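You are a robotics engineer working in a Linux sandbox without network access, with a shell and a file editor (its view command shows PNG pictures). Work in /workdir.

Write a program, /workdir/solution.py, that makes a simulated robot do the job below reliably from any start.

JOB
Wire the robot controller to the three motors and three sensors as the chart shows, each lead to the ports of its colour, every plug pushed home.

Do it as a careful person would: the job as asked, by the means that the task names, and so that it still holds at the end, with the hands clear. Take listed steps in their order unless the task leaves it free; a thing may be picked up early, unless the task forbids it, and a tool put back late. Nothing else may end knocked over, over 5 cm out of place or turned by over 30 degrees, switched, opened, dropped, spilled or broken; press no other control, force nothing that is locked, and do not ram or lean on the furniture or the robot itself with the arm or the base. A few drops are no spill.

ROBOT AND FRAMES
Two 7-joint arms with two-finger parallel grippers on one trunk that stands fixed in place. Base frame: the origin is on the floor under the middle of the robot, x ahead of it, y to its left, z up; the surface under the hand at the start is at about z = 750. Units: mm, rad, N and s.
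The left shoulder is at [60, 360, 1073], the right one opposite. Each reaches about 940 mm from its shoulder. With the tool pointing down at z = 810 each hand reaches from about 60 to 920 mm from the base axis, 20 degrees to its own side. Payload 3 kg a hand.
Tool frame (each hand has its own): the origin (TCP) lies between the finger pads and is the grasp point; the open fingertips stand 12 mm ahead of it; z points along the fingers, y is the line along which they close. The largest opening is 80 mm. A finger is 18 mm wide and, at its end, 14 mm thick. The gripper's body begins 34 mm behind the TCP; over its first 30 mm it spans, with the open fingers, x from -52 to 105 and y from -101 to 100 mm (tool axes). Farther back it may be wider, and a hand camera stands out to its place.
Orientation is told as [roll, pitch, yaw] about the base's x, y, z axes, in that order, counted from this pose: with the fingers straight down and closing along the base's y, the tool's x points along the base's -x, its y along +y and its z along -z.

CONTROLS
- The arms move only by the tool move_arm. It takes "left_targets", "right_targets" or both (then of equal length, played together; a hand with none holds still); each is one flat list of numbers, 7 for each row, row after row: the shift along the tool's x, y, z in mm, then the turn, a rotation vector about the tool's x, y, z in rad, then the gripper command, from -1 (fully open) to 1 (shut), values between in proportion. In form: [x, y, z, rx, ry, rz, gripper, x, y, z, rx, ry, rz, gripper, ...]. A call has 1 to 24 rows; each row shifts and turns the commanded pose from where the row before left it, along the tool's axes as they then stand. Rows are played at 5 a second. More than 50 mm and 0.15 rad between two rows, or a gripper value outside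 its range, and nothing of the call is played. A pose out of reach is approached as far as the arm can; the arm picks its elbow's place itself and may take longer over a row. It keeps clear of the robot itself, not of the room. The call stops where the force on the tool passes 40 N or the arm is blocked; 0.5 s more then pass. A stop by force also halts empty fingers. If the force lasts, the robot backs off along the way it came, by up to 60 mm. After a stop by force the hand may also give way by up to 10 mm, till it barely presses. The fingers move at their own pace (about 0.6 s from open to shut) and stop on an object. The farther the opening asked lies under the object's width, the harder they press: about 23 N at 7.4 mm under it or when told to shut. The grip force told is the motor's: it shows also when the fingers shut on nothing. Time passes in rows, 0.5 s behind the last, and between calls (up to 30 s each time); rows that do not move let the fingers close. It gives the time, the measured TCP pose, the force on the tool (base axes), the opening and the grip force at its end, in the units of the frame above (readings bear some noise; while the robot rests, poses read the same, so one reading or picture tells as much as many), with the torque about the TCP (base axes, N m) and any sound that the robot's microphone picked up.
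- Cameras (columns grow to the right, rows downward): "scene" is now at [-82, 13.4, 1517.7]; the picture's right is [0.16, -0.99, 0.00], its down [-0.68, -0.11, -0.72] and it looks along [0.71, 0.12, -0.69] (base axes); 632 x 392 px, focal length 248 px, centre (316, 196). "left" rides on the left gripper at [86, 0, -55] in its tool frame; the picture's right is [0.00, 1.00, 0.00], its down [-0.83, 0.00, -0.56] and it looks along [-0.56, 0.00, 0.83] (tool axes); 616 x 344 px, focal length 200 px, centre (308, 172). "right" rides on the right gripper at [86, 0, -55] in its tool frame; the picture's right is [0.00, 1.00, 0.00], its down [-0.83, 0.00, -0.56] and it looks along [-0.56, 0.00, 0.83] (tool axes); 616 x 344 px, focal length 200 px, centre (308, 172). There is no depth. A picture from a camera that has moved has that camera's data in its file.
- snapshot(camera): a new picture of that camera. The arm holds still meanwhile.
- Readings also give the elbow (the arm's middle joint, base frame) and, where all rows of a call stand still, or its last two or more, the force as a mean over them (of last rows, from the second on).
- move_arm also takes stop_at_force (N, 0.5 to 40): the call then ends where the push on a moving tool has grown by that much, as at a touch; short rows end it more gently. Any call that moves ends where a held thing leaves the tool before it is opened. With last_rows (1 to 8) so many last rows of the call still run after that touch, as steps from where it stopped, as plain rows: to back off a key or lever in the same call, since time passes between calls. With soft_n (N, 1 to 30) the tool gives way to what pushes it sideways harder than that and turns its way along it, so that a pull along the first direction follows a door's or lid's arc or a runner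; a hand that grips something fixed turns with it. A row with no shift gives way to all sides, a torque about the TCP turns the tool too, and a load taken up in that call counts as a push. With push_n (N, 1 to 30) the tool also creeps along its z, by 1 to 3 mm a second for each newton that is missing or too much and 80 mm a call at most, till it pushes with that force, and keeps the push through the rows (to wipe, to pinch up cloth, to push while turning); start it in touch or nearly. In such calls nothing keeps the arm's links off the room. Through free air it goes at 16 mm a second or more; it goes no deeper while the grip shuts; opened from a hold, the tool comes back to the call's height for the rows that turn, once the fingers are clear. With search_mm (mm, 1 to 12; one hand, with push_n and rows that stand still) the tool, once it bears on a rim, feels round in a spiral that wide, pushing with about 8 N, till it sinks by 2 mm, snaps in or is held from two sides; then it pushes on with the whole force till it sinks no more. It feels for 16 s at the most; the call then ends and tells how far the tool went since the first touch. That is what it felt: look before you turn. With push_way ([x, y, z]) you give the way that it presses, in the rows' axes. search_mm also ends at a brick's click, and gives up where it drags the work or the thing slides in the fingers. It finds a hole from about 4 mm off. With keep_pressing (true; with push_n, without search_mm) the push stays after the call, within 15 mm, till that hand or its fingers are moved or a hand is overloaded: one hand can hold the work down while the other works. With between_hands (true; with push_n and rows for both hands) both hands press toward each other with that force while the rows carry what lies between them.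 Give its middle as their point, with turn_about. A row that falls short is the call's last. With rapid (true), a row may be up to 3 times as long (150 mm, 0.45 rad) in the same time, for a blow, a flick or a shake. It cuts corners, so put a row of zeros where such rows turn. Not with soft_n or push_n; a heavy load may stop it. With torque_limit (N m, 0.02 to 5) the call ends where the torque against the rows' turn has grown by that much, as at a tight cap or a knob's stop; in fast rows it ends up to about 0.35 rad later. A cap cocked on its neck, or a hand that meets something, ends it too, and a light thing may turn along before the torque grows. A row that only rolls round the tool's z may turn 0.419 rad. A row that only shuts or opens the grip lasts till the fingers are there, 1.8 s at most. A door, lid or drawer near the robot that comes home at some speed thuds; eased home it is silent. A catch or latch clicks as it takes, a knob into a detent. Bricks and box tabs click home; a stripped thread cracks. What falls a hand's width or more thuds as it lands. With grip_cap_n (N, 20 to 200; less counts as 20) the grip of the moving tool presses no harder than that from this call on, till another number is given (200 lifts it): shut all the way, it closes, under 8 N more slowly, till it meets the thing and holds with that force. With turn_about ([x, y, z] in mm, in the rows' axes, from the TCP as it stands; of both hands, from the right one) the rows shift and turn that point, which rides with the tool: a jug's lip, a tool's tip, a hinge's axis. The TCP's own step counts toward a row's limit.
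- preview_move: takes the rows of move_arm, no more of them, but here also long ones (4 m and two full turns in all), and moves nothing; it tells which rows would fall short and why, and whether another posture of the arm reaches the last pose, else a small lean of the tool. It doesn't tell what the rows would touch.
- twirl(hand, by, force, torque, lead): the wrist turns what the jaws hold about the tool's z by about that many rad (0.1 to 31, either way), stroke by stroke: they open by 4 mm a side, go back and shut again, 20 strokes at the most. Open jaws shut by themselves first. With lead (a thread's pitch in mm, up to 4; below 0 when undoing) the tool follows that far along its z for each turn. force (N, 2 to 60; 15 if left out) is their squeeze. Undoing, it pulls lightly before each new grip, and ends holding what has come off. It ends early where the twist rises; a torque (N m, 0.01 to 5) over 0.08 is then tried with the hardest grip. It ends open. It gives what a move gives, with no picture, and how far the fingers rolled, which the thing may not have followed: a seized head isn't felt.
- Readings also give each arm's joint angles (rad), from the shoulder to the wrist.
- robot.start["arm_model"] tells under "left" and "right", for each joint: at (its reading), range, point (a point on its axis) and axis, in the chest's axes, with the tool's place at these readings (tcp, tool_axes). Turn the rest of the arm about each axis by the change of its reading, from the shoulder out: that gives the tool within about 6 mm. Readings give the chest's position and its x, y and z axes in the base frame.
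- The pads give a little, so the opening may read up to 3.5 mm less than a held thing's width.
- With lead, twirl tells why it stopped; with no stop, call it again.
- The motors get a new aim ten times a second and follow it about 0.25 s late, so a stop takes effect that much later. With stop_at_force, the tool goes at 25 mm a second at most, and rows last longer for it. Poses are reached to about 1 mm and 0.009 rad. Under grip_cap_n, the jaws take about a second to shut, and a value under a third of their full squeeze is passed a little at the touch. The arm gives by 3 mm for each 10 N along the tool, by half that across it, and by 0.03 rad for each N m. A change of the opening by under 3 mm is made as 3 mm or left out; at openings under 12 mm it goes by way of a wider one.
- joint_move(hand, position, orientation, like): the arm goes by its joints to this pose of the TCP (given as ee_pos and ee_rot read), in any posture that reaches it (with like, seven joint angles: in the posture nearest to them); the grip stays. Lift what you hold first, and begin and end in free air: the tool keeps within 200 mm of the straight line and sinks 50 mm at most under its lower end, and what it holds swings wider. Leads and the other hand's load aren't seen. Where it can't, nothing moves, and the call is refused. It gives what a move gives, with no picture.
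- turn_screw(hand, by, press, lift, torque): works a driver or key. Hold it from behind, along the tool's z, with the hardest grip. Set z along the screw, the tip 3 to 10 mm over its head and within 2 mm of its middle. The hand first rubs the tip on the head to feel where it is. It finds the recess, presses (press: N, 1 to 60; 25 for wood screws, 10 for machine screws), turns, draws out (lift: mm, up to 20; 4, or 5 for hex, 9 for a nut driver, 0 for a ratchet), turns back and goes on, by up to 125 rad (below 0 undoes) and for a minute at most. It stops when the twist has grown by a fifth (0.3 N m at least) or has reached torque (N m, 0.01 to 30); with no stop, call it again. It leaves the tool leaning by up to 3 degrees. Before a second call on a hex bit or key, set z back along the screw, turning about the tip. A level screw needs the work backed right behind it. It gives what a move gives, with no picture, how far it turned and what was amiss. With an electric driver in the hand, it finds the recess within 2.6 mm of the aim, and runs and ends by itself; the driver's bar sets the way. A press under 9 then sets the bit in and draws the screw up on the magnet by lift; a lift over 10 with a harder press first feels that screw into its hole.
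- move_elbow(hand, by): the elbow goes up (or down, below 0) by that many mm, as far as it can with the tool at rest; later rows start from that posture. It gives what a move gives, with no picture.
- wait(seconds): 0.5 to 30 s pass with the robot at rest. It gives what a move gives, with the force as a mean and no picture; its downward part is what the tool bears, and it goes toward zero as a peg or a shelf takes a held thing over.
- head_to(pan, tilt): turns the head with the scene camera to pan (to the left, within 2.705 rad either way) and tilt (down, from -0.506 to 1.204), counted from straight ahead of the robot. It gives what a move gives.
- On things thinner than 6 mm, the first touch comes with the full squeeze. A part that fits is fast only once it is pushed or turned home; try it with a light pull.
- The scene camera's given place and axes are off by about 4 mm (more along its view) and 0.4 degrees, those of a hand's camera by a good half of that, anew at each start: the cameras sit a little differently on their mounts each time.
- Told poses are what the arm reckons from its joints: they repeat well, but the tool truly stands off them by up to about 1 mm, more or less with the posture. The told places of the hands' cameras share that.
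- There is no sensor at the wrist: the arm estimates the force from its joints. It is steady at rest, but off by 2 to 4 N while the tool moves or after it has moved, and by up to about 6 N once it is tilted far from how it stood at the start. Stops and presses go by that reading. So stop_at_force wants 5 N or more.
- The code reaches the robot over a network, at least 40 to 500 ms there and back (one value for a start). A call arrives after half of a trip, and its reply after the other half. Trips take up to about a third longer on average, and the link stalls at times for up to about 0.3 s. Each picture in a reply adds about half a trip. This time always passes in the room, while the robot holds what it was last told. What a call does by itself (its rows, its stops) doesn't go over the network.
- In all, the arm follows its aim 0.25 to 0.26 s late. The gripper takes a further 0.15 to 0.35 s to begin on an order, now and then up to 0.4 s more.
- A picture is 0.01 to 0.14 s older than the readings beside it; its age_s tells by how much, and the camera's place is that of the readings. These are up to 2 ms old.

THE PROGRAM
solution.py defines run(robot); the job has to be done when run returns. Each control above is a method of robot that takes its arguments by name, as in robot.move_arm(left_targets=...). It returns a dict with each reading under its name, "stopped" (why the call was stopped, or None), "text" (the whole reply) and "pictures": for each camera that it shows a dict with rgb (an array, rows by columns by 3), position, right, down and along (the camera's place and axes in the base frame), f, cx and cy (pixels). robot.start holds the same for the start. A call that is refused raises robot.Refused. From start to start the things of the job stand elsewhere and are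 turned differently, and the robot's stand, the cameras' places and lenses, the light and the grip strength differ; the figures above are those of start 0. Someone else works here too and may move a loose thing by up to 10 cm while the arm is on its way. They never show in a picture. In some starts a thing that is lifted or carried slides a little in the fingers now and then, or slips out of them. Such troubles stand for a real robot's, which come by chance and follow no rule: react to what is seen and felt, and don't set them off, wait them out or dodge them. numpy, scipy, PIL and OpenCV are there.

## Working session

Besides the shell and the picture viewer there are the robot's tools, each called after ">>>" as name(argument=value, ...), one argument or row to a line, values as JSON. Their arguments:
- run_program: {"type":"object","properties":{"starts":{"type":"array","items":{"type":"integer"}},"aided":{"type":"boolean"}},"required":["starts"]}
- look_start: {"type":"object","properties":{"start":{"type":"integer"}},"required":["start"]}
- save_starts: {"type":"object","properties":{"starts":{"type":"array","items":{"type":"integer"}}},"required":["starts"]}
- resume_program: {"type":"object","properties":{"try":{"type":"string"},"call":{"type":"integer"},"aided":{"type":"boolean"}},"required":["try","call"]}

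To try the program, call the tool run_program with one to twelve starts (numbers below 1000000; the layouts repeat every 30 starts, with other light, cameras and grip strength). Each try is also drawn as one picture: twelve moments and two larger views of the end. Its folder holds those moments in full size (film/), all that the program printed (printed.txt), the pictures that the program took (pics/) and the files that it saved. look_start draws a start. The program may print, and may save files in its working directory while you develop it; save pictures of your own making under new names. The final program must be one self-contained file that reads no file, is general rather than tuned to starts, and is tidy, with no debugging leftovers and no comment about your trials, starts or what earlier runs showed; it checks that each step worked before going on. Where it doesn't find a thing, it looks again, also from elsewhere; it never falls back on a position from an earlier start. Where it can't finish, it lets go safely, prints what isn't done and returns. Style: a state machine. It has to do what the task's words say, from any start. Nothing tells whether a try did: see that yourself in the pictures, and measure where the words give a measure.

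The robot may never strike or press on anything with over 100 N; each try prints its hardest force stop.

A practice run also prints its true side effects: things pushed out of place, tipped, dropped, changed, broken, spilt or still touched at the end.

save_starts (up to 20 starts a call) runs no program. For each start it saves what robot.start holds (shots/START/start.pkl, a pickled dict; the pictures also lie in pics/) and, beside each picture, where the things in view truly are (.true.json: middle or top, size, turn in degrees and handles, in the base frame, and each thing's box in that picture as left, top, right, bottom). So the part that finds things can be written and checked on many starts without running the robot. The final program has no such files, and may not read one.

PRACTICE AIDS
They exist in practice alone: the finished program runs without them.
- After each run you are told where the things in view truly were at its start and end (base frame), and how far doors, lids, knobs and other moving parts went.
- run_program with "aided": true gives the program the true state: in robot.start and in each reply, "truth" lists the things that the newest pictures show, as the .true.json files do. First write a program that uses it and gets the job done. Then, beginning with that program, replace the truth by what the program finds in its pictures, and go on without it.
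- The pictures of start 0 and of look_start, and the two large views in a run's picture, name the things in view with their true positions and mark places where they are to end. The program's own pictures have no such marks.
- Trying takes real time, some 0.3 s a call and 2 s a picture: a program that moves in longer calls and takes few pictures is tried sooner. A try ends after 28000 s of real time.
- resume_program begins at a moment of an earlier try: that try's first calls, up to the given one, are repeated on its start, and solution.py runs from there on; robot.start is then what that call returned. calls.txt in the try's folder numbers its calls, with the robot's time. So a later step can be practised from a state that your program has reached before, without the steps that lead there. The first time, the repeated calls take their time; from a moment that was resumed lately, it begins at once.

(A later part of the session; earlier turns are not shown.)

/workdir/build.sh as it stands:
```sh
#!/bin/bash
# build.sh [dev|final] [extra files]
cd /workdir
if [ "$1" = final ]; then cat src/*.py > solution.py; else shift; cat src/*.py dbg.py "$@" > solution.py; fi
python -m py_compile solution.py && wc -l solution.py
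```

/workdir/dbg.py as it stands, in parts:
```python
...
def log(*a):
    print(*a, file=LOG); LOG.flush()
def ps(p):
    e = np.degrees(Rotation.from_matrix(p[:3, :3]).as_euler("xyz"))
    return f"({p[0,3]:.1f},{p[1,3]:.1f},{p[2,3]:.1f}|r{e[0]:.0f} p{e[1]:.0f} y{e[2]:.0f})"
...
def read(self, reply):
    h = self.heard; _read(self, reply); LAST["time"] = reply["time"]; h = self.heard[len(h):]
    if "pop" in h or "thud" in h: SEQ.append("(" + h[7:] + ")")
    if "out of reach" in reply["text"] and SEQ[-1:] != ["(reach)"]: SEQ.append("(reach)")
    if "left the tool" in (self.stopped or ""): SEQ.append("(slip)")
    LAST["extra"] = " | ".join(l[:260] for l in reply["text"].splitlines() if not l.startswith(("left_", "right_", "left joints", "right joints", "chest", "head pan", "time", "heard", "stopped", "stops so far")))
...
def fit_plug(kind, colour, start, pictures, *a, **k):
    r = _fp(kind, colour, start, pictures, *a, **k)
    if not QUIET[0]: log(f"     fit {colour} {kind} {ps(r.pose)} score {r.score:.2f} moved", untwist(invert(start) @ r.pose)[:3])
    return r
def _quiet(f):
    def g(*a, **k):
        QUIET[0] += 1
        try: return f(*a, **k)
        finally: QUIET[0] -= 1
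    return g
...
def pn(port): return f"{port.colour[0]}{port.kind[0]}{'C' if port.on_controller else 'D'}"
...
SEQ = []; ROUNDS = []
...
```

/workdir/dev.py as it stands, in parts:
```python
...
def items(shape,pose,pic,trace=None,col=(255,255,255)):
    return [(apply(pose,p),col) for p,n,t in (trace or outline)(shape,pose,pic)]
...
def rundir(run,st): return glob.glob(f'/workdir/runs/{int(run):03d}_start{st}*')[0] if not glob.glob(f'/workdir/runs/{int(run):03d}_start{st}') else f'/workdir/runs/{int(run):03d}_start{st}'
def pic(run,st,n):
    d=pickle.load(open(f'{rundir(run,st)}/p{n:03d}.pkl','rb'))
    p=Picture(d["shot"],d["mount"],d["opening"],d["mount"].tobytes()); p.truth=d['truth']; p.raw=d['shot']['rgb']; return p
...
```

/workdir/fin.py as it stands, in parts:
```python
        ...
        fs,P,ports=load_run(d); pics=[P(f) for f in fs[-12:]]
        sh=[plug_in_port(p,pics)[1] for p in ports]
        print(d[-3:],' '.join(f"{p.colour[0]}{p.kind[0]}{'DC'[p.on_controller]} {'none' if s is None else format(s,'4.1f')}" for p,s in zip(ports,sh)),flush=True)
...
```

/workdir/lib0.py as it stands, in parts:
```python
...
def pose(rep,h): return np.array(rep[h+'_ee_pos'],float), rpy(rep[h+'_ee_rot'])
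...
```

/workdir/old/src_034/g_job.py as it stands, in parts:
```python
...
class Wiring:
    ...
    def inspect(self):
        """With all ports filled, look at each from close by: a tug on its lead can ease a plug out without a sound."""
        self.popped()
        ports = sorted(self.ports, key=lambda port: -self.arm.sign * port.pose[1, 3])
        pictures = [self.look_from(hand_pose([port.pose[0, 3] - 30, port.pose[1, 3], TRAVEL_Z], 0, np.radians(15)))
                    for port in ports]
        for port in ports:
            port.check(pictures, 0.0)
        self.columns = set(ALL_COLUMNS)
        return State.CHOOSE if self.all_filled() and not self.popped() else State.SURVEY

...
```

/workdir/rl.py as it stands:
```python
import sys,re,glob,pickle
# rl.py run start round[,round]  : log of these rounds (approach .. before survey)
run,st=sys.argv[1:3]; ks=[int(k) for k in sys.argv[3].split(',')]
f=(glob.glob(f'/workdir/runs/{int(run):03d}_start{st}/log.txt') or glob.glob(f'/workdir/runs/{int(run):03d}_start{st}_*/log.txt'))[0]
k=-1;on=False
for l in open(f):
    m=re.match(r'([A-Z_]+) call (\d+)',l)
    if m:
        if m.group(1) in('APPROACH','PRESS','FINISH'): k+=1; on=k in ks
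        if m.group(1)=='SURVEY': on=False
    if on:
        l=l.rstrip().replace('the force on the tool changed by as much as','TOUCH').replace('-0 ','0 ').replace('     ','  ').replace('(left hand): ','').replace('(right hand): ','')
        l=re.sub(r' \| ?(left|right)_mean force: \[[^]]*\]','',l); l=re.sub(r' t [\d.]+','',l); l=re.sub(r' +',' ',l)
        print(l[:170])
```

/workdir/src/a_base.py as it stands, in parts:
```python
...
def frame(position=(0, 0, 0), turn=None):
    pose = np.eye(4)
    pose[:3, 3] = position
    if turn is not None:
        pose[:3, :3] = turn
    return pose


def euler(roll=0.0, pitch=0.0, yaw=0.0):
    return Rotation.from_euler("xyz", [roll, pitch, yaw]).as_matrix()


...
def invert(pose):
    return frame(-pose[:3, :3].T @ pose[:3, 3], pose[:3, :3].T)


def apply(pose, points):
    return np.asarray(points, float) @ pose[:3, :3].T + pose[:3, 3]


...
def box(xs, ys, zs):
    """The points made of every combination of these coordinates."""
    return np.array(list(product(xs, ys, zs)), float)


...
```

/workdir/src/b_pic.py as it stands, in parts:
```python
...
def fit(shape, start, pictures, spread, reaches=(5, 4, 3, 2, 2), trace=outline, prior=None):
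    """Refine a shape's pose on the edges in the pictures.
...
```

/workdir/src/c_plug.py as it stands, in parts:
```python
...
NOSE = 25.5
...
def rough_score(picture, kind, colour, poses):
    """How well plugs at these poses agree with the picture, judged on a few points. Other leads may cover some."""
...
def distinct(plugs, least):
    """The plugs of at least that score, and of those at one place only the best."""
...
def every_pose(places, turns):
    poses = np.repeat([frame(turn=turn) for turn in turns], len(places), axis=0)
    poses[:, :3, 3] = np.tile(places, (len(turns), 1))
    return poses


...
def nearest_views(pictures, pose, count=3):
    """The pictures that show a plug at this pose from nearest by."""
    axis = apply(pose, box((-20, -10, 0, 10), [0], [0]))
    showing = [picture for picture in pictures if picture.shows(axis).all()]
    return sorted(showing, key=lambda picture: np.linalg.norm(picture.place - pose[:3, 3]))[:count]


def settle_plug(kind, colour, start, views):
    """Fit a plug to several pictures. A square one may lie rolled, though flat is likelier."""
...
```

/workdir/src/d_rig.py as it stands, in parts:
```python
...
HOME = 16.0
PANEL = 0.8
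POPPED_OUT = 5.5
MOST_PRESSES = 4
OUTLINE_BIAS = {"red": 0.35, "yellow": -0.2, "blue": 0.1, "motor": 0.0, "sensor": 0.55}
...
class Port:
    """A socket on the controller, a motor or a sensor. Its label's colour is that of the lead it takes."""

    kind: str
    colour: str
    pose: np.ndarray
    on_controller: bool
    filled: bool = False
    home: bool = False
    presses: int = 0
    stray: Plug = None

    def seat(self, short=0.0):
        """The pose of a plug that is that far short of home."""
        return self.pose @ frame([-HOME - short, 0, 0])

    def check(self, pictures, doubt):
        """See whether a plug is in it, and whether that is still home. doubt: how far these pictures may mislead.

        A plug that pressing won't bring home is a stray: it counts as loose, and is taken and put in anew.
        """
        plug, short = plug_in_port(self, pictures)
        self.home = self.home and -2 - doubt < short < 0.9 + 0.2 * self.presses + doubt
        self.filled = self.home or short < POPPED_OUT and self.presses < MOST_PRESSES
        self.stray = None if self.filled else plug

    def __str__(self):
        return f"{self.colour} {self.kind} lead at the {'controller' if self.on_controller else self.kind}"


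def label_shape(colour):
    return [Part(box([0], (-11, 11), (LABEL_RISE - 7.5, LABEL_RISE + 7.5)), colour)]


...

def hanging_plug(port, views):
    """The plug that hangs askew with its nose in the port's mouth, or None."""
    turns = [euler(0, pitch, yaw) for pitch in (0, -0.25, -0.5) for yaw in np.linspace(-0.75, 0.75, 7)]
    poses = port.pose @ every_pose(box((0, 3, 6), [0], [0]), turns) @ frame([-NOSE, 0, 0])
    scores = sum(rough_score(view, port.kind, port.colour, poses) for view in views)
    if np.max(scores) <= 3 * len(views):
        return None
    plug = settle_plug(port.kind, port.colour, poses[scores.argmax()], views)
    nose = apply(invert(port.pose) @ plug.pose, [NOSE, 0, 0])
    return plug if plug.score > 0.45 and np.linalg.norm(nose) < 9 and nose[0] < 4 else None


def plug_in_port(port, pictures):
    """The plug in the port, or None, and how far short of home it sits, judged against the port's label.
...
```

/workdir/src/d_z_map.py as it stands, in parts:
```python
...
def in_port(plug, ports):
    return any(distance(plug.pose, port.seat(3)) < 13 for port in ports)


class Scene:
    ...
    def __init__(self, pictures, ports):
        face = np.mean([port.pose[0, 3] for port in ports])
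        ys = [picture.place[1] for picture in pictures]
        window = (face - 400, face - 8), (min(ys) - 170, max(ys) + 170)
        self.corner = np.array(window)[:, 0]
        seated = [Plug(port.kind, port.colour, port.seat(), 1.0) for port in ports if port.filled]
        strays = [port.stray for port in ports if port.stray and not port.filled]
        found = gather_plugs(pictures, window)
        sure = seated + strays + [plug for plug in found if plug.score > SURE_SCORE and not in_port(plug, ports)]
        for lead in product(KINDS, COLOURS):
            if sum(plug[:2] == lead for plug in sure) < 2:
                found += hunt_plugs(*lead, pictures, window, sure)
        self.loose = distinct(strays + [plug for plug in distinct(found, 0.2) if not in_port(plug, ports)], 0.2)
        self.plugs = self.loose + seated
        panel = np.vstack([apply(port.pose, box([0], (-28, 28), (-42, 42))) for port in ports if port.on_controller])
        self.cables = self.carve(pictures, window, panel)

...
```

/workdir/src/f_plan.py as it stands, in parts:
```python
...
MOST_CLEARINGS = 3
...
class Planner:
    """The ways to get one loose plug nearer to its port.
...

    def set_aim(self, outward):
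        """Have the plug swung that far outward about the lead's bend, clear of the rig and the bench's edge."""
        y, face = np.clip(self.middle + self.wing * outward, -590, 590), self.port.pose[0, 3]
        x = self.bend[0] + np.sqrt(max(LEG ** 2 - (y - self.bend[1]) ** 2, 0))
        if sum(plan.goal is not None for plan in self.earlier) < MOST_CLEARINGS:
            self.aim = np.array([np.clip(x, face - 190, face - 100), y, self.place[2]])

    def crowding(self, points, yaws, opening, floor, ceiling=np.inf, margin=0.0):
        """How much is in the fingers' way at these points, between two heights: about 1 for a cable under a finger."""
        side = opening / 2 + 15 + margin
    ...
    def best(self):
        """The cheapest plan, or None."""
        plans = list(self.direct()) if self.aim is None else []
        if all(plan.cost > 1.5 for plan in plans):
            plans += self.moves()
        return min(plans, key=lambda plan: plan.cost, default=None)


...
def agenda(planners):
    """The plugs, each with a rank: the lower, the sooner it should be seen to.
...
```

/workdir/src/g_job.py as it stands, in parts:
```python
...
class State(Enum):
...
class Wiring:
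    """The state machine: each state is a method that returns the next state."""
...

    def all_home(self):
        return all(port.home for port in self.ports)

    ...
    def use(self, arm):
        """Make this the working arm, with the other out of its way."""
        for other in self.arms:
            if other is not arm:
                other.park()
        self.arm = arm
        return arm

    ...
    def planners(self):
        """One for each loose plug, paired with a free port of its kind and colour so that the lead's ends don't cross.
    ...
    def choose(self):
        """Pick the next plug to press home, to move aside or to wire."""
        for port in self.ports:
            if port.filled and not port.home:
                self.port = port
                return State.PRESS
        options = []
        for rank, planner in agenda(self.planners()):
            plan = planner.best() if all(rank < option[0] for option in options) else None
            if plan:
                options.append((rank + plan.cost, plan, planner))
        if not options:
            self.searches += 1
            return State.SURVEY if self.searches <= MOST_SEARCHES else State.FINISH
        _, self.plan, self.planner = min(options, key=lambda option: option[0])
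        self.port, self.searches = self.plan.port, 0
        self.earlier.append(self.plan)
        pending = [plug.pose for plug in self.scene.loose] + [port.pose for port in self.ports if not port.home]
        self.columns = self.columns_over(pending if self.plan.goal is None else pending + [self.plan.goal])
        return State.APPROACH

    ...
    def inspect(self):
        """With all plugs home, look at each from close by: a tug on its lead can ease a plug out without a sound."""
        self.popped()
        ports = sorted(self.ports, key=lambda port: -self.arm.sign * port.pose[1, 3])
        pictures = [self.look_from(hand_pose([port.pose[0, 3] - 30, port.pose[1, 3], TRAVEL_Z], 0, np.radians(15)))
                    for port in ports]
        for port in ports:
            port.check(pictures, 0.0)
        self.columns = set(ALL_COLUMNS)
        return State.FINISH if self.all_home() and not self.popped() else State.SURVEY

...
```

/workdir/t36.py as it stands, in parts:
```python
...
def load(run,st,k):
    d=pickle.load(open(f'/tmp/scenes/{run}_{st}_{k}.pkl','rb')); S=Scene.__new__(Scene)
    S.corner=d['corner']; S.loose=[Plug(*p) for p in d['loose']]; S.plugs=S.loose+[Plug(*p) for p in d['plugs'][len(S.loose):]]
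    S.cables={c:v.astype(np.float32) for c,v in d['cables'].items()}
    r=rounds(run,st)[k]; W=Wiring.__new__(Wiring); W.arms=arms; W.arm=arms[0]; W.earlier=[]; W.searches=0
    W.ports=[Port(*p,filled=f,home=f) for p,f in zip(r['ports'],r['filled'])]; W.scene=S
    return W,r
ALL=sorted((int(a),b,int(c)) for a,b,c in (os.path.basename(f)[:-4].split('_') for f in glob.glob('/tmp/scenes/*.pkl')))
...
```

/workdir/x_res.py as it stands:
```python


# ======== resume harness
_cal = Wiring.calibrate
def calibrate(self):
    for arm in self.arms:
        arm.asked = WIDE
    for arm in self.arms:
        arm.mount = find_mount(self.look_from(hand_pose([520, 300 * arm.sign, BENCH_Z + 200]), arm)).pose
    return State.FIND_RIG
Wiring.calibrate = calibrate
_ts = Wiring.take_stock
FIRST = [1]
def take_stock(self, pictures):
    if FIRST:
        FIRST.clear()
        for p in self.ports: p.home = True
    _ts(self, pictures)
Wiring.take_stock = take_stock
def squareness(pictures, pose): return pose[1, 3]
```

```bash
cd /workdir && cp old/src_034/f_plan.py src/f_plan.py && python - <<'EOF'
def sub(f,a,b):
    s=open(f).read(); assert s.count(a)==1,(f,a,s.count(a)); open(f,'w').write(s.replace(a,b))
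P='src/f_plan.py'
sub(P,'''    def set_aim(self, outward):''','''    def would_weave(self, aim):
        """Whether the way to the aim would take the plug from under another lead over a second stretch of that lead."""
        near, way = self.track[(self.backs > -NOSE) & (self.backs < 70)], np.linspace(self.place, aim, 100)
        beyond = np.linalg.norm(way - self.place, axis=1) > 30
        return any(self.scene.read(layer, near).max() > 7 and (self.scene.read(layer, way) * beyond).any()
                   for colour, layer in self.scene.cables.items() if colour != self.plug.colour)

    def set_aim(self, outward):''')
sub(P,'''        if sum(plan.goal is not None for plan in self.earlier) < MOST_CLEARINGS:
            self.aim = np.array([np.clip(x, face - 190, face - 100), y, self.place[2]])
''','''        aim = np.array([np.clip(x, face - 190, face - 100), y, self.place[2]])
        if sum(plan.goal is not None for plan in self.earlier) < MOST_CLEARINGS and not self.would_weave(aim):
            self.aim = aim
''')
EOF
cat > t37.py <<'EOF'
from t36 import *
nm=lambda p:f"{p.colour[0]}{p.kind[0]}{'DC'[p.on_controller]}"
ww=Planner.would_weave
for run,st,k in ALL:
    W,r=load(run,st,k); o=[]
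    def f(self,aim):
        v=ww(self,aim); o.append(nm(self.port)+('!' if v else '')); return v
    Planner.would_weave=f
    agenda(W.planners())
    if any('!' in x for x in o): print(run,st,f'L{int(st)%30}',k,'did',r['text'].split()[0],o)
EOF
python t37.py
```

```text
29 145 L25 0 did rmD ['ymC', 'ymD', 'rmC!', 'rmD!']
29 145 L25 1 did rmC ['ymC', 'ymD', 'rmC!']
31 153 L3 10 did rmC ['rmC!']
31 153 L3 11 did rmC ['rmC!']
33 163 L13 7 did bsC ['ysC', 'ysD', 'bsC!']
34 175 L25 0 did rmD ['ymC', 'ymD', 'rmC!', 'rmD!']
34 175 L25 1 did rmC ['ymC', 'ymD', 'rmC!']
```

```bash
cd /workdir && grep -n "option" runs/034_start175/log.txt | head -12 | cut -c1-230; cat > t38.py <<'EOF'
from t36 import *
nm=lambda p:f"{p.colour[0]}{p.kind[0]}{'DC'[p.on_controller]}"
for spec in sys.argv[1:]:
    run,st,k=spec.split(':'); W,r=load(int(run),st,int(k)); print(spec)
    for rank,p in agenda(W.planners())[:7]:
        b=p.best(); print('  ',nm(p.port),rank,p.place,p.aim,b and round(b.cost,2),b and b.goal is not None and b.goal[:2,3])
EOF
python t38.py 34:175:0 29:145:0 33:163:7
```

```text
56:   option 0.0 rmD 2.80 l (468.9,183.2,763.9|r-0 p-3 y23) open 30.0 back 6 land -0 side -0 skew 0 ret 0 goal (499.5,280.5,763.9|r0 p-3 y39) aim [504.2 284.3]
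117:   option 0.0 rmC 4.03 l (449.6,125.3,763.7|r0 p-3 y19) open 23.0 back 48 land 48 side 1 skew -7 ret 0 goal (490.9,210.5,763.7|r0 p-3 y33) aim [504.5 236.3]
118:   option 3.0 ymD 1.59 l (619.5,133.3,763.8|r0 p-3 y-34) open 30.0 back 6 land 6 side 0 skew 0 ret 0 goal (588.7,190.7,763.8|r0 p-3 y-24) aim [594.2 188.3]
175:   option 10.0 bmC 0.30 r (567.1,-107.4,769.8|r-0 p-18 y-4) open 30.0 back 3 land 3 side 0 skew 0 ret 0
176:   option 4.0 bmD 0.09 l (570.2,-63.5,765.4|r0 p-18 y-4) open 30.0 back 3 land 3 side 0 skew -0 ret 0
246:   option 4.0 bmC 0.07 r (570.5,-104.0,766.0|r0 p-18 y-50) open 30.0 back 6 land 6 side 0 skew -0 ret 0
314:   option 0.0 bsD 1.62 r (640.7,-477.1,763.8|r-0 p-3 y8) open 27.0 back 6 land 6 side 0 skew 0 ret 0 goal (589.2,-546.5,763.8|r-0 p-3 y-14) aim [ 595.  -547.9]
373:   option 0.0 bsC 1.83 r (616.3,-435.8,764.3|r0 p-3 y8) open 27.0 back 24 land 24 side 0 skew -0 ret 0 goal (570.9,-488.2,764.3|r-0 p-3 y-9) aim [ 594.6 -499.9]
432:   option 0.0 ysD 2.60 r (543.6,-259.1,763.8|r0 p-3 y-10) open 27.0 back 6 land 6 side 0 skew -0 ret 0 goal (530.6,-431.5,763.8|r0 p-3 y-47) aim [ 504.7 -451.9]
491:   option 0.0 ysC 2.67 r (546.9,-217.1,763.7|r-0 p-3 y12) open 27.0 back 24 land 24 side 0 skew 0 ret 0 goal (529.0,-374.5,763.7|r0 p-3 y-34) aim [ 518.9 -403.9]
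550:   option 8.3 rsC 0.12 r (647.4,-136.5,765.4|r-0 p-18 y1) open 27.0 back 9 land 9 side -0 skew 0 ret 0
551:   option 4.0 rsD 0.12 r (648.3,-180.5,765.5|r0 p-18 y1) open 27.0 back 9 land 9 side 0 skew 0 ret 0
34:175:0
   ymD 0 [625.35 129.62 757.5 ] [594.19 188.3  757.5 ] 1.59 [571.52 196.07]
   ymC 3 [601.86  92.36 757.5 ] [594.41 140.3  757.5 ] 2.43 [544.27 127.37]
   bmC 16.0 [ 570.26 -107.5   757.5 ] None 0.3 False
   bmD 10.0 [573.33 -63.59 757.5 ] None 0.09 False
   rsC 20.27385037532879 [ 656.34 -136.17  757.5 ] None 0.0 False
   rsD 16.0 [ 656.99 -180.24  757.5 ] None 0.0 False
   ysC 22.0 [ 557.89 -216.83  757.5 ] None 0.0 False
29:145:0
   ymD 0 [625.84 130.06 757.5 ] [594.72 188.95 757.5 ] 1.59 [589.06 190.95]
   ymC 3 [602.37  92.69 757.5 ] [594.48 140.95 757.5 ] 2.42 [544.36 128.07]
   bmC 16.0 [ 570.61 -107.31  757.5 ] None 0.3 False
   bmD 10.0 [573.65 -63.34 757.5 ] None 0.09 False
   rsC 20.265529391360424 [ 655.7  -135.97  757.5 ] None 0.0 False
   rsD 16.0 [ 656.45 -180.08  757.5 ] None 0.0 False
   ysC 22.0 [ 557.2  -216.58  757.5 ] None 0.0 False
33:163:7
   ysD 0 [672.71 -69.36 757.5 ] [ 594.68 -251.62  757.5 ] 2.58 [ 500.34 -213.16]
   ysC 3 [642.38 -31.26 757.5 ] [ 594.39 -203.62  757.5 ] 3.31 [ 556.15 -193.36]
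   rsC 14.111291576519157 [608.66  57.03 757.5 ] None 0.06 False
   rsD 10.0 [589.65  17.64 757.5 ] None 0.03 False
   ymC 22.0 [580.12 332.66 757.5 ] None 0.0 False
   ymD 28.0 [539.63 372.18 757.5 ] None 0.0 False
   bsC 28.0 [ 533.6  -137.42  757.5 ] None 1.76 False
```

```bash
cd /workdir && cat > x_stray.py <<'EOF'


# ======== forced strays
TODO = [7, 4, 10, 2, 5]
_fin = Wiring.finish
def finish(self):
    if TODO and self.all_home():
        p = self.ports[TODO.pop(0)]; p.home = False; p.presses = MOST_PRESSES; SEQ.append(f"||FORCE {pn(p)}||")
        return State.SURVEY
    return _fin(self)
Wiring.finish = finish
MOST_ROUNDS = 32
EOF
./build.sh dev x_res.py x_stray.py; sed -n '1596,1604p' runs/034_start175/calls.txt | cut -c1-140; grep -n "^SURVEY" runs/034_start175/log.txt | sed -n '36,39p'
```

```text
1745 solution.py
1596 3075.1 s move_arm
1597 3075.4 s snapshot
1598 3077.1 s move_arm
1599 3077.2 s snapshot
1600 3078.7 s move_arm
1601 3078.8 s snapshot
1602 3082.7 s move_arm
1603 3085.1 s move_arm
1604 3085.2 s snapshot
2136:SURVEY call 1522 t 2959.1 
2194:SURVEY call 1564 t 3036.9 
2222:SURVEY call 1589 t 3061.9 
2262:SURVEY call 1625 t 3124.1 
```

>>> resume_program(
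  try="034_start175",
  call=1601,
  aided=true,
)

```text
start 175: the program ran to its end; ended at 4339 s after 678 calls; force stops 5, the hardest at 40 N; side effects: none; picture: runs/035_start175/film.png
truly, at the start (base frame, mm): red motor lead middle [370.0, 115.0, 753.0]; red motor plug middle [476.0, 186.0, 757.0], turned -67.0 degrees; red motor plug middle [494.0, 145.0, 757.0], turned -67.0 degrees; yellow motor lead middle [508.0, 172.0, 757.0]; yellow motor plug middle [627.0, 129.0, 757.0], turned -122.0 degrees; yellow motor plug middle [603.0, 92.0, 757.0], turned -122.0 degrees; blue motor lead middle [448.0, -78.0, 753.0]; blue motor plug middle [574.0, -64.0, 757.0], turned -94.0 degrees; blue motor plug middle [571.0, -108.0, 757.0], turned -94.0 degrees; red sensor lead middle [531.0, -161.0, 753.0]; red sensor plug middle [656.0, -136.0, 757.0], turned -89.0 degrees; red sensor plug middle [657.0, -180.0, 757.0], turned -89.0 degrees; yellow sensor lead middle [430.0, -215.0, 753.0]; yellow sensor plug middle [558.0, -217.0, 757.0], turned -101.0 degrees; yellow sensor plug middle [550.0, -260.0, 757.0], turned -101.0 degrees; blue sensor lead middle [519.0, -472.0, 753.0]
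truly, at the end (base frame, mm): red motor lead middle [596.0, 119.0, 780.0]; red motor plug middle [680.0, -9.0, 795.0], turned -90.0 degrees; red motor plug middle [680.0, 245.0, 795.0], turned -89.0 degrees; yellow motor lead middle [568.0, 60.0, 778.0]; yellow motor plug middle [680.0, 171.0, 795.0], turned -90.0 degrees; yellow motor plug middle [680.0, -43.0, 795.0], turned -91.0 degrees; blue motor lead middle [564.0, 11.0, 772.0]; blue motor plug middle [680.0, 96.0, 795.0], turned -90.0 degrees; blue motor plug middle [680.0, -77.0, 795.0], turned -91.0 degrees; red sensor lead middle [593.0, -237.0, 781.0]; red sensor plug middle [678.0, -111.0, 795.0], turned -92.0 degrees; red sensor plug middle [680.0, -359.0, 795.0], turned -91.0 degrees; yellow sensor lead middle [564.0, -219.0, 780.0]; yellow sensor plug middle [679.0, -146.0, 795.0], turned -87.0 degrees; yellow sensor plug middle [680.0, -284.0, 795.0], turned -90.0 degrees; blue sensor lead middle [575.0, -313.0, 777.0]
Not done: the yellow sensor lead at the controller is not pushed home.
0:ymD gra/ 1:MV:ymD^> 2:ymD+ [] ||FORCE ysC|| 3:MV:ysC> (unwind) 4:MV:ysC gra/ 5:MV:ysC^ gra/ 6:MV:ysC gra/ 7:MV:ysC^> 8:MV:ysC~ gra/ 9:MV:ysC~ gra/ 10:MV:ysC~ gra/ 11:MV:ysC gra/ 12:MV:ysC~ gra/ 13:MV:ysC~ gra/ 14:MV:ysC~ gra/ 15:MV:ysC~ gra/ 16:MV:ysC~ gra/ 17:MV:ysC gra/ 18:MV:ysC gra/ 19:MV:ysC~ gra/ (unwind) 20:MV:ysC~ gra/ 21:MV:ysC gra/ 22:MV:ysC gra/ 23:MV:ysC~ gra/ 24:MV:ysC> 25:MV:ysC^> 26:MV:ysC> 27:PRESS:rsC rel fin
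```

```bash
cd /workdir && python rl.py 35 175 0,1,2,3,4,5,7 | cut -c1-175; grep -E "^APPROACH" runs/035_start175/log.txt | cut -c1-150 | sed -n '7,30p'
```

```text
APPROACH call 42 ymD 0.49 l (670.4,183.4,798.3|r0 p-18 y-4) open 36.0 back 2 land 2 side 0 skew 26 ret 0
 r 7r -> (450.2,-480.9,1029.9|r0 p0 y0) F [ 0.4 0.6 -1.6] w 80.0 q [-0.3 -0.4 0. 0. -0.3]
 l 11r -> (670.8,184.5,853.7|r0 p-18 y-4) F [ 2.4 -1.8 -1.5] w 40.0 q [ 0.5 0.5 -0.2 0. 0.2]
 pic 19
 fit yellow motor (673.8,182.4,790.6|r1 p-9 y-30) score 0.63 moved [ 0.4 0.8 -0.3]
GRASP call 45
 l 1r -> (671.6,184.2,847.8|r0 p-18 y-4) F [ 3.2 -2.6 -1.3] w 36.0 q [ 0.5 0.5 -0.2 0.1 0.2]
 l 6r 8 -> (671.2,183.2,820.7|r0 p-18 y-4) F [ 2.5 -0.5 -1.5] w 36.0 q [ 0.5 0.6 -0.2 0.1 0.2]
 l 12r 8 -> (670.5,183.5,797.9|r0 p-18 y-4) F [ 2.4 -0.2 0.6] w 36.0 q [ 0.4 0.6 -0.1 0.1 0.2]
 l 2r -> (667.8,180.6,796.7|r0 p-18 y-4) F [-6.8 -4.3 0. ] w 22.5 q [ 0.4 0.6 -0.1 0.1 0.2]
LET_GO call 49
 l 2r -> (666.7,178.1,796.4|r0 p-18 y-5) F [ 1.3 -1.6 -0.7] w 25.5 q [ 0.4 0.6 -0.1 0.1 0.2]
 l 19r 6 -> (671.5,183.1,880.3|r0 p-18 y-4) F [ 1.7 -1.9 -2.5] w 25.5 q [ 0.5 0.4 -0.2 0. 0.2]
APPROACH call 59 ymD 6.47 l (566.7,155.7,763.2|r0 p-3 y39) open 16 back 92 land 125 side -14 skew 55 ret 0 goal (465.2,92.6,763.2|r0 p-3 y108)
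 l 9r -> (567.6,156.1,818.3|r0 p-3 y39) F [ 1.8 -0.7 -3.5] w 39.6 q [ 0.6 0.4 -0.2 0.1 1.1]
GRASP call 60
 l 3r -> (541.1,186.9,824.8|r0 p-3 y39) F [ 3. -1.9 -1.6] w 15.6 q [ 0.6 0.3 -0.2 0. 1. ]
 l 6r 8 -> (541.5,186.6,796.7|r0 p-3 y39) F [ 1.5 -1.2 -1. ] w 15.6 q [ 0.5 0.4 -0.2 0.1 1. ]
 l 12r 8 -> (541.9,186.6,773.7|r0 p-3 y39) F [ 3.4 -2.2 -1. ] w 15.6 q [ 0.5 0.5 -0.1 0.1 1. ]
 l 2r -> (541.8,186.7,773.8|r-1 p-3 y39) F [ 2.7 -2.6 -1.4] w 25.6 q [ 0.5 0.5 -0.1 0.1 1. ]
 l 18r 10 -> (566.9,156.1,762.9|r0 p-3 y39) F [ 2.3 -2. -0.2] w 25.5 q [ 0.6 0.6 -0.1 0.1 1. ]
 l 2r -> (566.8,156.0,762.9|r0 p-3 y39) F [ 2.3 -2.4 -0.5] w 3.3 q [ 0.6 0.6 -0.1 0.1 1. ]
MOVE_ASIDE call 66
 l 33r 7 -> (464.5,92.8,773.3|r0 p-3 y108) F [ 1.8 -0.9 -2.2] w 3.3 q [ 1.3 0.5 -0.6 0.6 2. ]
 l 4r 8 -> (465.0,92.6,764.5|r0 p-3 y108) F [ 2.5 -0.8 -1.7] w 3.3 q [ 1.3 0.6 -0.6 0.8 1.9]
LET_GO call 69
 l 2r -> (464.9,92.5,764.5|r0 p-3 y108) F [ 2.5 -0.9 -1.6] w 26.2 q [ 1.3 0.6 -0.6 0.8 1.9]
 l 29r 6 -> (495.2,91.8,880.8|r0 p-3 y108) F [ 1.9 -1.1 -0.1] w 26.2 q [ 1.7 0.6 -1.2 0.7 1.9]
APPROACH call 82 ymD 0.55 l (515.2,176.6,765.4|r0 p-18 y38) open 30.0 back 3 land 3 side 0 skew 0 ret 0
 l 9r -> (516.3,176.6,819.8|r0 p-18 y38) F [ 2.5 -1.3 -0.3] w 40.0 q [ 1.6 0.7 -1. 0.8 0.7]
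 pic 29
 fit yellow motor (518.7,179.0,756.7|r0 p0 y39) score 0.55 moved [ 1.2 -0.3 0.2]
GRASP call 84
 l 1r -> (516.2,177.4,815.1|r0 p-18 y38) F [ 2.4 -0.8 -0.8] w 30.0 q [ 1.6 0.7 -0.9 0.8 0.7]
 l 6r 8 -> (516.5,176.7,787.3|r0 p-18 y39) F [ 3. -2. -1.6] w 30.0 q [ 1.4 0.7 -0.8 0.8 0.6]
 l 11r 8 -> (516.7,177.3,765.3|r0 p-18 y39) F [ 1.5 -2.5 -2.1] w 30.0 q [ 1.4 0.7 -0.7 0.9 0.6]
 l 2r -> (516.8,177.3,765.4|r0 p-18 y39) F [ 1.2 -2.7 -1.9] w 17.4 q [ 1.4 0.7 -0.7 0.9 0.6]
CARRY call 88
 l 20r 14 -> (647.5,169.9,803.7|r0 p-18 y1) F [ 2. -0.8 -0.2] w 17.4 q [ 0.9 0.7 -0.5 0.7 -0.1]
INSERT call 89
 pic 30
 fit yellow motor (650.6,170.2,796.0|r0 p0 y0) score 0.86 moved [-0.1 -0. 0.2]
 sight nose [-22.4 -0.4 1.5] deg [ 0.2 -0.3 0.3] port [697.8 170.4 794.7] held (2.4,-0.0,-7.7|r0 p0 y-0)
 l 5r 10 -> (665.8,171.2,802.5|r0 p-18 y0) F [ 2. -0.4 -2.2] w 17.4 q [ 0.9 0.7 -0.5 0.7 -0.1]
 pic 31
 fit yellow motor (668.0,171.3,794.7|r0 p0 y-0) score 0.85 moved [-0.5 -0. -0.1]
 sight nose [-3.9 0.2 0.1] deg [ 0.1 0.2 -0.4] port [697.2 170.7 794.5] held (1.9,-0.1,-7.8|r0 p0 y-0)
 l 24r 20 -> (677.6,170.1,802.8|r0 p-18 y0) F [ 1.3 -2. -2.9] w 17.4 q [ 0.8 0.7 -0.5 0.7 -0.1] heard: snap stopped in row 20 TOUCH
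SEAT call 93
 l 7r 30 -> (677.7,170.0,802.9|r0 p-18 y0) F [-21.6 0.4 3.5] w 17.4 q [ 0.8 0.7 -0.5 0.7 -0.1]
RELEASE call 94
 l 1r -> (677.7,170.0,802.8|r0 p-18 y0) F [-5.5 -1.7 -0.1] w 17.4 q [ 0.8 0.7 -0.5 0.7 -0.1]
 l 1r -> (677.6,170.0,802.7|r0 p-18 y0) F [ 1.1 -1.5 -0.8] w 17.4 q [ 0.8 0.7 -0.5 0.7 -0.1]
 l 2r -> (677.6,170.4,801.8|r0 p-18 y0) F [ 1.9 -1.3 -2.4] w 21.4 q [ 0.8 0.7 -0.5 0.7 -0.1]
 l 9r -> (658.2,170.5,862.0|r0 p-18 y0) F [ 3.3 0.8 -0.9] w 21.4 q [ 1. 0.6 -0.6 0.6 -0.1]
APPROACH call 150 ysC 3.11 r (644.1,-145.2,803.1|r0 p-17 y3) open 20.0 back 36 land 36 side 0 skew 3 ret 0 goal (545.3,-113.1,803.1|r0 p-17 y66)
 l 7r -> (450.4,480.0,1030.0|r0 p-1 y-0) F [ 1.9 -1.1 -0.4] w 80.0 q [ 2. 0.5 -2.4 0.4 -0.6]
 r 12r -> (643.8,-144.3,859.3|r0 p-17 y3) F [ 0.5 -1.2 0. ] w 37.2 q [ 0.1 0.5 0.2 -0.6 0.8]
 pic 57
 fit yellow sensor (679.5,-145.4,795.2|r-1 p0 y0) score 0.57 moved [-0.6 -0.1 -0.1]
GRASP call 153
 r 1r -> (644.1,-145.8,852.0|r0 p-17 y3) F [ 0. -1.4 1. ] w 20.2 q [ 0.1 0.5 0.2 -0.6 0.8]
 r 6r 8 -> (643.1,-144.7,825.4|r0 p-17 y3) F [ 0.4 0.3 -0.4] w 20.2 q [ 0.1 0.5 0.2 -0.7 0.8]
 r 12r 8 -> (644.1,-146.4,803.4|r0 p-17 y3) F [-0.9 0.7 1.3] w 20.2 q [ 0.1 0.6 0.1 -0.7 0.9]
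 r 2r -> (643.9,-145.9,803.4|r0 p-17 y3) F [-2.6 0.5 1.4] w 4.5 q [ 0.2 0.6 0.1 -0.7 0.9]
MOVE_ASIDE call 157
 r 29r 7 -> (643.4,-146.6,807.4|r0 p-17 y3) F [-3.4 -0.1 -2.2] w 4.5 q [ 0.1 0.6 0.2 -0.7 0.9] stopped in row 4 TOUCH
 r 1r -> (643.4,-146.6,807.4|r0 p-17 y3) F [-4. -0.1 -1.2] w 4.5 q [ 0.1 0.6 0.2 -0.7 0.8]
 r 1r 8 -> (643.3,-146.8,805.0|r0 p-17 y3) F [-1.8 -1.2 2. ] w 4.5 q [ 0.2 0.6 0.1 -0.7 0.9]
LET_GO call 161
 r 2r -> (643.3,-146.8,804.9|r0 p-17 y3) F [-0.3 -1.3 2.1] w 22.5 q [ 0.2 0.6 0.1 -0.7 0.9]
 r 17r 6 -> (643.2,-146.6,879.2|r0 p-17 y3) F [ 0.8 -0.2 -0.8] w 22.5 q [ 0.1 0.4 0.3 -0.6 0.7]
APPROACH call 172 ysC 4.25 r (620.1,-149.1,763.2|r0 p-3 y7) open 16 back 59 land 59 side -3 skew 7 ret 0 goal (533.5,-142.7,763.2|r0 p-3 y70)
 r 7r -> (621.0,-150.1,818.4|r0 p-3 y7) F [ 0.2 -0.6 -1.1] w 37.4 q [-0. 0.6 0.4 -0.4 0.5]
GRASP call 173
 r 1r -> (620.0,-148.2,812.9|r0 p-3 y7) F [0.5 0.1 0.8] w 16.3 q [-0. 0.6 0.4 -0.4 0.5]
 r 6r 8 -> (620.7,-148.8,785.6|r0 p-3 y7) F [-0.7 -0.7 1.4] w 16.3 q [-0. 0.6 0.4 -0.5 0.6]
 r 12r 8 -> (620.4,-148.8,762.9|r0 p-3 y7) F [1.7 0.3 2.4] w 16.3 q [-0. 0.7 0.3 -0.5 0.6]
 r 2r -> (619.9,-148.8,762.9|r0 p-3 y7) F [-0.9 0.3 3.7] w 0.0 q [-0. 0.7 0.3 -0.5 0.6]
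LET_GO call 177
 r 2r -> (619.3,-148.7,762.9|r0 p-3 y7) F [-1.5 -0.4 2.1] w 22.6 q [-0. 0.7 0.3 -0.5 0.6]
 r 26r 6 -> (628.6,-149.6,880.5|r0 p-3 y7) F [ 0.2 -0.8 -1.3] w 22.9 q [-0.1 0.5 0.5 -0.3 0.5]
APPROACH call 186 ysC 6.06 r (596.0,-153.2,763.2|r0 p-3 y14) open 23.0 back 83 land 43 side 13 skew 13 ret 0 goal (522.4,-171.9,763.2|r0 p-3 y76)
 r 7r -> (596.0,-153.6,817.6|r0 p-3 y14) F [ 1.6 -0.5 0.7] w 37.5 q [-0.1 0.5 0.4 -0.5 0.4]
GRASP call 187
 r 4r -> (635.8,-132.8,863.7|r0 p-3 y5) F [-0.3 -0.8 -2.4] w 22.5 q [-0.1 0.5 0.4 -0.4 0.5]
 r 6r 8 -> (636.5,-133.1,833.5|r0 p-3 y6) F [-0.7 -0.5 1. ] w 22.5 q [-0.1 0.6 0.4 -0.4 0.6]
 r 11r 8 -> (636.6,-132.8,812.9|r0 p-3 y6) F [1.3 0.3 1.2] w 22.5 q [-0. 0.6 0.4 -0.5 0.6]
 r 2r -> (636.7,-132.9,813.0|r0 p-3 y6) F [1.2 0.5 1.1] w 22.5 q [-0. 0.6 0.4 -0.5 0.6]
 r 38r 10 -> (595.7,-153.9,762.8|r0 p-3 y14) F [3.8 0. 2.1] w 22.6 q [-0. 0.7 0.4 -0.6 0.5]
 r 2r -> (594.7,-154.5,763.0|r0 p-3 y14) F [ 0. -1.7 1.2] w 1.1 q [-0. 0.7 0.4 -0.6 0.5] stopped in row 1 the force on the tool passed its limit at 40
LET_GO call 194
 r 2r -> (594.7,-154.9,762.9|r0 p-3 y14) F [1. 0.2 0.2] w 22.9 q [-0. 0.7 0.4 -0.6 0.5]
 r 28r 6 -> (620.1,-154.1,880.5|r0 p-3 y14) F [ 0. 0.6 -1.1] w 22.9 q [-0.2 0.4 0.5 -0.4 0.4]
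APPROACH call 217 ysC 6.74 r (595.2,-153.4,763.2|r0 p-3 y13) open 20.0 back 83 land 18 side -14 skew 12 ret 0 goal (528.8,-176.7,763.2|r0 p-3 y71)
 r 7r -> (595.8,-153.8,818.1|r0 p-3 y13) F [-0.1 -1.7 -0.4] w 36.6 q [-0.2 0.5 0.5 -0.5 0.5]
GRASP call 218
 r 5r -> (660.2,-159.9,867.2|r0 p-3 y1) F [ 0. -0.6 -0.7] w 19.6 q [-0.1 0.6 0.5 -0.4 0.6]
 r 6r 8 -> (661.4,-160.0,840.3|r0 p-3 y1) F [-0.9 -0.8 1.6] w 19.6 q [-0.1 0.6 0.5 -0.5 0.6]
 r 11r 8 -> (661.4,-160.1,818.6|r0 p-3 y1) F [0.5 0.4 0.4] w 19.6 q [-0.1 0.7 0.4 -0.5 0.6]
 r 2r -> (661.5,-160.3,818.6|r0 p-3 y1) F [0. 0. 0.1] w 22.6 q [-0.1 0.7 0.4 -0.5 0.6]
 r 49r 10 -> (660.7,-146.2,799.4|r0 p-3 y1) F [-0.1 -1.4 1.7] w 22.6 q [-0.1 0.7 0.4 -0.5 0.7] stopped in row 15 TOUCH
 r 2r -> (659.6,-145.8,799.3|r0 p-3 y1) F [-0.1 -0.6 0.4] w 13.9 q [-0.1 0.7 0.4 -0.5 0.7]
MOVE_ASIDE call 226
 r 38r 7 -> (659.5,-145.9,802.2|r0 p-3 y1) F [-0.9 0.3 -1. ] w 13.9 q [-0.1 0.7 0.4 -0.5 0.7] stopped in row 3 TOUCH
 r 1r -> (659.5,-145.9,802.1|r0 p-3 y1) F [ 0.3 0.4 -0.8] w 13.9 q [-0.1 0.7 0.4 -0.5 0.7]
 r 1r 8 -> (659.4,-146.0,800.5|r0 p-3 y1) F [-2. 0.8 2.1] w 13.9 q [-0.1 0.7 0.4 -0.5 0.7]
LET_GO call 230
 r 2r -> (660.5,-146.3,799.6|r0 p-3 y1) F [0. 0.5 0.1] w 22.9 q [-0.1 0.7 0.4 -0.5 0.7]
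 r 18r 6 -> (659.2,-146.7,880.6|r0 p-3 y1) F [ 0.2 2.1 -1.5] w 22.9 q [-0.1 0.6 0.5 -0.4 0.6]
APPROACH call 203 t 3438.3 ysC 6.02 r (619.8,-149.5,763.2|r0 p-3 y8) open 16 back 59 land 59 side -3 skew 7 ret 0 goal (542.2,-148.1,763.2|r-0 p-3 y66
APPROACH call 217 t 3464.8 ysC 6.74 r (595.2,-153.4,763.2|r0 p-3 y13) open 20.0 back 83 land 18 side -14 skew 12 ret 0 goal (528.8,-176.7,763.2|r-0 p-
APPROACH call 238 t 3496.5 ysC 6.90 r (562.6,-165.4,763.2|r0 p-3 y25) open 16 back 117 land 186 side -36 skew 24 ret 0 goal (512.2,-216.8,763.2|r-0 p-
APPROACH call 256 t 3532.6 ysC 5.39 r (573.0,-159.1,763.2|r-0 p-3 y21) open 20.0 back 106 land 163 side -28 skew 20 ret 0 goal (488.7,-183.5,763.2|r-0
APPROACH call 272 t 3568.7 ysC 6.27 r (572.6,-159.2,763.2|r0 p-3 y21) open 16 back 106 land 145 side -26 skew 20 ret 0 goal (488.4,-183.5,763.2|r-0 p-
APPROACH call 288 t 3601.7 ysC 6.62 r (551.0,-169.2,763.2|r-0 p-3 y22) open 16 back 128 land 128 side -21 skew 21 ret 0 goal (474.5,-206.8,763.2|r0 p-
APPROACH call 304 t 3631.9 ysC 5.88 r (596.6,-152.9,763.2|r0 p-3 y12) open 16 back 83 land 120 side -19 skew 12 ret 0 goal (522.8,-171.8,763.2|r0 p-3 
APPROACH call 321 t 3665.9 ysC 4.34 r (619.4,-148.5,763.2|r0 p-3 y7) open 23.0 back 59 land 94 side -9 skew 7 ret 0 goal (528.6,-176.2,763.2|r0 p-3 y6
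APPROACH call 339 t 3702.4 ysC 4.79 r (619.7,-149.5,763.2|r0 p-3 y7) open 23.0 back 59 land 85 side -8 skew 7 ret 0 goal (529.4,-176.4,763.2|r0 p-3 y6
APPROACH call 357 t 3734.6 ysC 5.14 r (598.1,-162.1,763.2|r-0 p-3 y14) open 20.0 back 81 land 104 side -24 skew 14 ret 0 goal (485.3,-197.6,763.2|r-0 
APPROACH call 376 t 3770.1 ysC 6.54 r (619.3,-145.6,763.2|r-0 p-3 y0) open 16 back 59 land 71 side 0 skew -0 ret 0 goal (526.3,-174.8,763.2|r0 p-3 y58
APPROACH call 395 t 3805.1 ysC 4.26 r (491.0,-193.5,763.2|r0 p-3 y85) open 23.0 back 188 land 188 side -49 skew 86 ret 0 goal (427.6,-407.0,763.2|r0 p
APPROACH call 415 t 3840.9 ysC 4.50 r (513.3,-169.7,763.2|r0 p-3 y13) open 23.0 back 165 land 165 side -23 skew 13 ret 0 goal (455.8,-328.5,763.2|r0 p
APPROACH call 433 t 3875.1 ysC 5.03 r (493.3,-181.6,763.2|r0 p-3 y59) open 23.0 back 184 land 181 side -31 skew 59 ret 0 goal (424.1,-406.8,763.2|r0 p
APPROACH call 457 t 3919.8 ysC 5.35 r (525.8,-168.6,763.2|r0 p-3 y7) open 23.0 back 153 land 147 side -23 skew 7 ret 0 goal (465.2,-315.3,763.2|r0 p-3
APPROACH call 477 t 3956.0 ysC 5.75 r (490.5,-193.0,763.2|r0 p-3 y86) open 23.0 back 188 land 188 side -47 skew 86 ret 0 goal (429.9,-418.4,763.2|r0 p
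APPROACH call 497 t 3994.6 ysC 5.93 r (513.4,-170.3,763.2|r-0 p-3 y12) open 23.0 back 165 land 165 side -24 skew 11 ret 0 goal (456.5,-328.7,763.2|r0 
APPROACH call 515 t 4028.7 ysC 6.06 r (596.2,-155.0,763.2|r0 p-3 y14) open 23.0 back 83 land 86 side -10 skew 14 ret 0 goal (492.5,-200.0,763.2|r0 p-3
APPROACH call 531 t 4059.7 ysC 5.84 r (496.9,-178.1,763.2|r0 p-3 y63) open 23.0 back 182 land 182 side -34 skew 63 ret 0 goal (424.5,-402.5,763.2|r0 p
APPROACH call 556 t 4103.8 ysC 7.04 r (613.8,-171.4,764.8|r0 p-17 y14) open 20.0 back 66 land 9 side -30 skew 11 ret 0 goal (544.5,-160.4,764.8|r-0 p-
APPROACH call 577 t 4141.1 ysC 7.06 r (485.9,-198.9,763.2|r-0 p-3 y57) open 23.0 back 194 land 194 side -44 skew 55 ret 0 goal (422.8,-422.7,763.2|r-0
```

```bash
cd /workdir && python - <<'EOF'
def sub(f,a,b):
    s=open(f).read(); assert s.count(a)==1,(f,a,s.count(a)); open(f,'w').write(s.replace(a,b))
R='src/d_rig.py'
sub(R,'POPPED_OUT = 5.5\n','')
s=open(R).read()
a=s.index('    def check(self'); b=s.index('    def __str__')
s=s[:a]+'''    def check(self, pictures, doubt):
        """See whether a plug is in it, and whether that is still home. doubt: how far these pictures may mislead."""
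        views = port_views(self, pictures)
        plug = straight_plug(self, views)
        self.hanging = hanging_plug(self, views, plug.score) if plug.score < 0.6 else None
        self.filled = plug.score > 0.2 and not self.hanging
        self.home = (self.filled and self.home
                     and -2 - doubt < shortfall(self, plug, views) < 0.9 + 0.2 * self.presses + doubt)

    def settled(self):
        """Whether its plug is home, or has been pressed as often as is of use."""
        return self.home or self.filled and self.presses >= MOST_PRESSES

'''+s[b:]
s=s.replace('    stray: Plug = None\n','    hanging: Plug = None\n')
s=s[:s.index('def hanging_plug')]+'''def port_views(port, pictures):
    """The nearest pictures of a port, all from one camera: two cameras disagree by more than is to be measured."""
    cameras = [view.camera for view in nearest_views(pictures, port.seat())]
    camera = max(cameras, key=cameras.count, default=None)
    return nearest_views([picture for picture in pictures if picture.camera == camera], port.seat())


def straight_plug(port, views):
    """The best fit of a plug that sits straight in the port."""
    return max((fit_plug(port.kind, port.colour, port.seat(short), views, [3, 2, 1, 0.01, 0.05, 0.05])
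                for short in (0, 6)), key=lambda plug: plug.score)


def hanging_plug(port, views, least):
    """A plug of at least that score that has popped out and hangs by its nose in the port's mouth, or None."""
    turns = [euler(0, pitch, yaw) for pitch in (0, -0.25, -0.5) for yaw in np.linspace(-0.75, 0.75, 7)]
    poses = port.pose @ every_pose(box((0, 3, 6), [0], [0]), turns) @ frame([-NOSE, 0, 0])
    scores = sum(rough_score(view, port.kind, port.colour, poses) for view in views)
    if np.max(scores) <= 3 * len(views):
        return None
    plug = settle_plug(port.kind, port.colour, poses[scores.argmax()], views)
    nose = apply(invert(port.pose) @ plug.pose, [NOSE, 0, 0])
    return plug if plug.score > max(least, 0.45) and np.linalg.norm(nose) < 9 and nose[0] < 4 else None


def shortfall(port, plug, views):
    """How far short of home a plug sits in the port, judged against the port's label."""
    label = fit(label_shape(port.colour), port.pose, views, [2, 2, 1, 1e-4, 1e-4, 1e-4], (4, 3, 2))
    short = -HOME - apply(invert(label.pose), plug.pose[:3, 3])[0]
    return short + OUTLINE_BIAS[port.colour] + OUTLINE_BIAS[port.kind] + PANEL * port.on_controller
'''
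open(R,'w').write(s)
M='src/d_z_map.py'
sub(M,'strays = [port.stray for port in ports if port.stray and not port.filled]','hanging = [port.hanging for port in ports if port.hanging and not port.filled]')
sub(M,'seated + strays +','seated + hanging +')
sub(M,'distinct(strays + [plug for plug in distinct(found, 0.2) if not in_port(plug, ports)], 0.2)','distinct(hanging + [plug for plug in distinct(found, 0.2) if not in_port(plug, ports)], 0.2)')
J='src/g_job.py'
sub(J,'''    def all_home(self):
        return all(port.home for port in self.ports)''','''    def all_settled(self):
        return all(port.settled() for port in self.ports)''')
s=open(J).read().replace('all_home()','all_settled()').replace('if port.filled and not port.home:','if port.filled and not port.settled():').replace('With all plugs home, look','With all ports filled, look'); open(J,'w').write(s)
s=open('dbg.py').read()
a=s.index('_pip = '); b=s.index('_si = ')
s=s[:a]+'''_chk = _quiet(Port.check)
SHORT = {}
def check(self, pictures, doubt):
    _chk(self, pictures, doubt); v = port_views(self, pictures)
    SHORT[self] = shortfall(self, _quiet(straight_plug)(self, v), v) if self.filled else None
    if self.hanging: log("   hanging", self, ps(self.hanging.pose), self.hanging.score); SEQ.append("(hanging)")
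Port.check = check
'''+s[b:]
open('dbg.py','w').write(s)
sub('fin.py',"sh=[plug_in_port(p,pics)[1] for p in ports]","[p.check(pics,0) for p in ports]; sh=[shortfall(p,straight_plug(p,port_views(p,pics)),port_views(p,pics)) if p.filled else None for p in ports]")
EOF
./build.sh dev; awk 'length>120' src/*.py
cat > t39.py <<'EOF'
# false positives of hanging_plug on recorded rounds
import sys,time,random
from dev import *
from multiprocessing import Pool
def rounds(run,st): return pickle.load(open(rundir(run,st)+'/rounds.pkl','rb'))
def job(a):
    run,st,k=a; r=rounds(run,st)[k]
    ports=[Port(*p,filled=f,home=f) for p,f in zip(r['ports'],r['filled'])]
    P=[pic(run,st,n) for n in r['pics']]; n=0
    for i,(p,f) in enumerate(zip(ports,r['filled'])):
        if min(abs(q.place[1]-p.pose[1,3]) for q in P)<50:
            p.check(P,2.3); n+=1
            if p.hanging or p.filled!=f: print(a,i,f,p.filled,p.hanging and (p.hanging.pose[:3,3],round(p.hanging.score,2)),flush=True)
    return n
if __name__=='__main__':
    cv2.setNumThreads(1); J=[]
    for d in sorted(glob.glob('runs/029_*')+glob.glob('runs/03[1-4]_*')):
        m=re.match(r'runs/(\d+)_start(\d+)$',d)
        if m: J+=[(int(m.group(1)),m.group(2),k) for k,r in enumerate(rounds(*m.groups())) if r['name']=='approach']
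    random.seed(1); random.shuffle(J); t=time.time(); N=0
    with Pool(2) as p:
        for i,n in enumerate(p.imap_unordered(job,J)):
            N+=n
            if time.time()-t>420: break
    print(i,'rounds',N,'ports')
EOF
OMP_NUM_THREADS=1 python t39.py
```

```text
1718 solution.pyTraceback (most recent call last):
  File "/workdir/t39.py", line 19, in <module>
    if m: J+=[(int(m.group(1)),m.group(2),k) for k,r in enumerate(rounds(*m.groups())) if r['name']=='approach']
                                                                  ~~~~~~^^^^^^^^^^^^^
  File "/workdir/t39.py", line 5, in rounds
    def rounds(run,st): return pickle.load(open(rundir(run,st)+'/rounds.pkl','rb'))
                                           ~~~~^^^^^^^^^^^^^^^^^^^^^^^^^^^^^^^^^^^
FileNotFoundError: [Errno 2] No such file or directory: '/workdir/runs/032_start111/rounds.pkl'
```

```bash
cd /workdir && sed -i "s/        if m: J+=/        if m and __import__('os').path.exists(d+'\/rounds.pkl'): J+=/" t39.py && OMP_NUM_THREADS=1 python t39.py
```

```text
(34, '175', 21) 1 False False (array([670.42, 173.05, 786.61]), np.float64(0.63))
417 rounds 4897 ports
```

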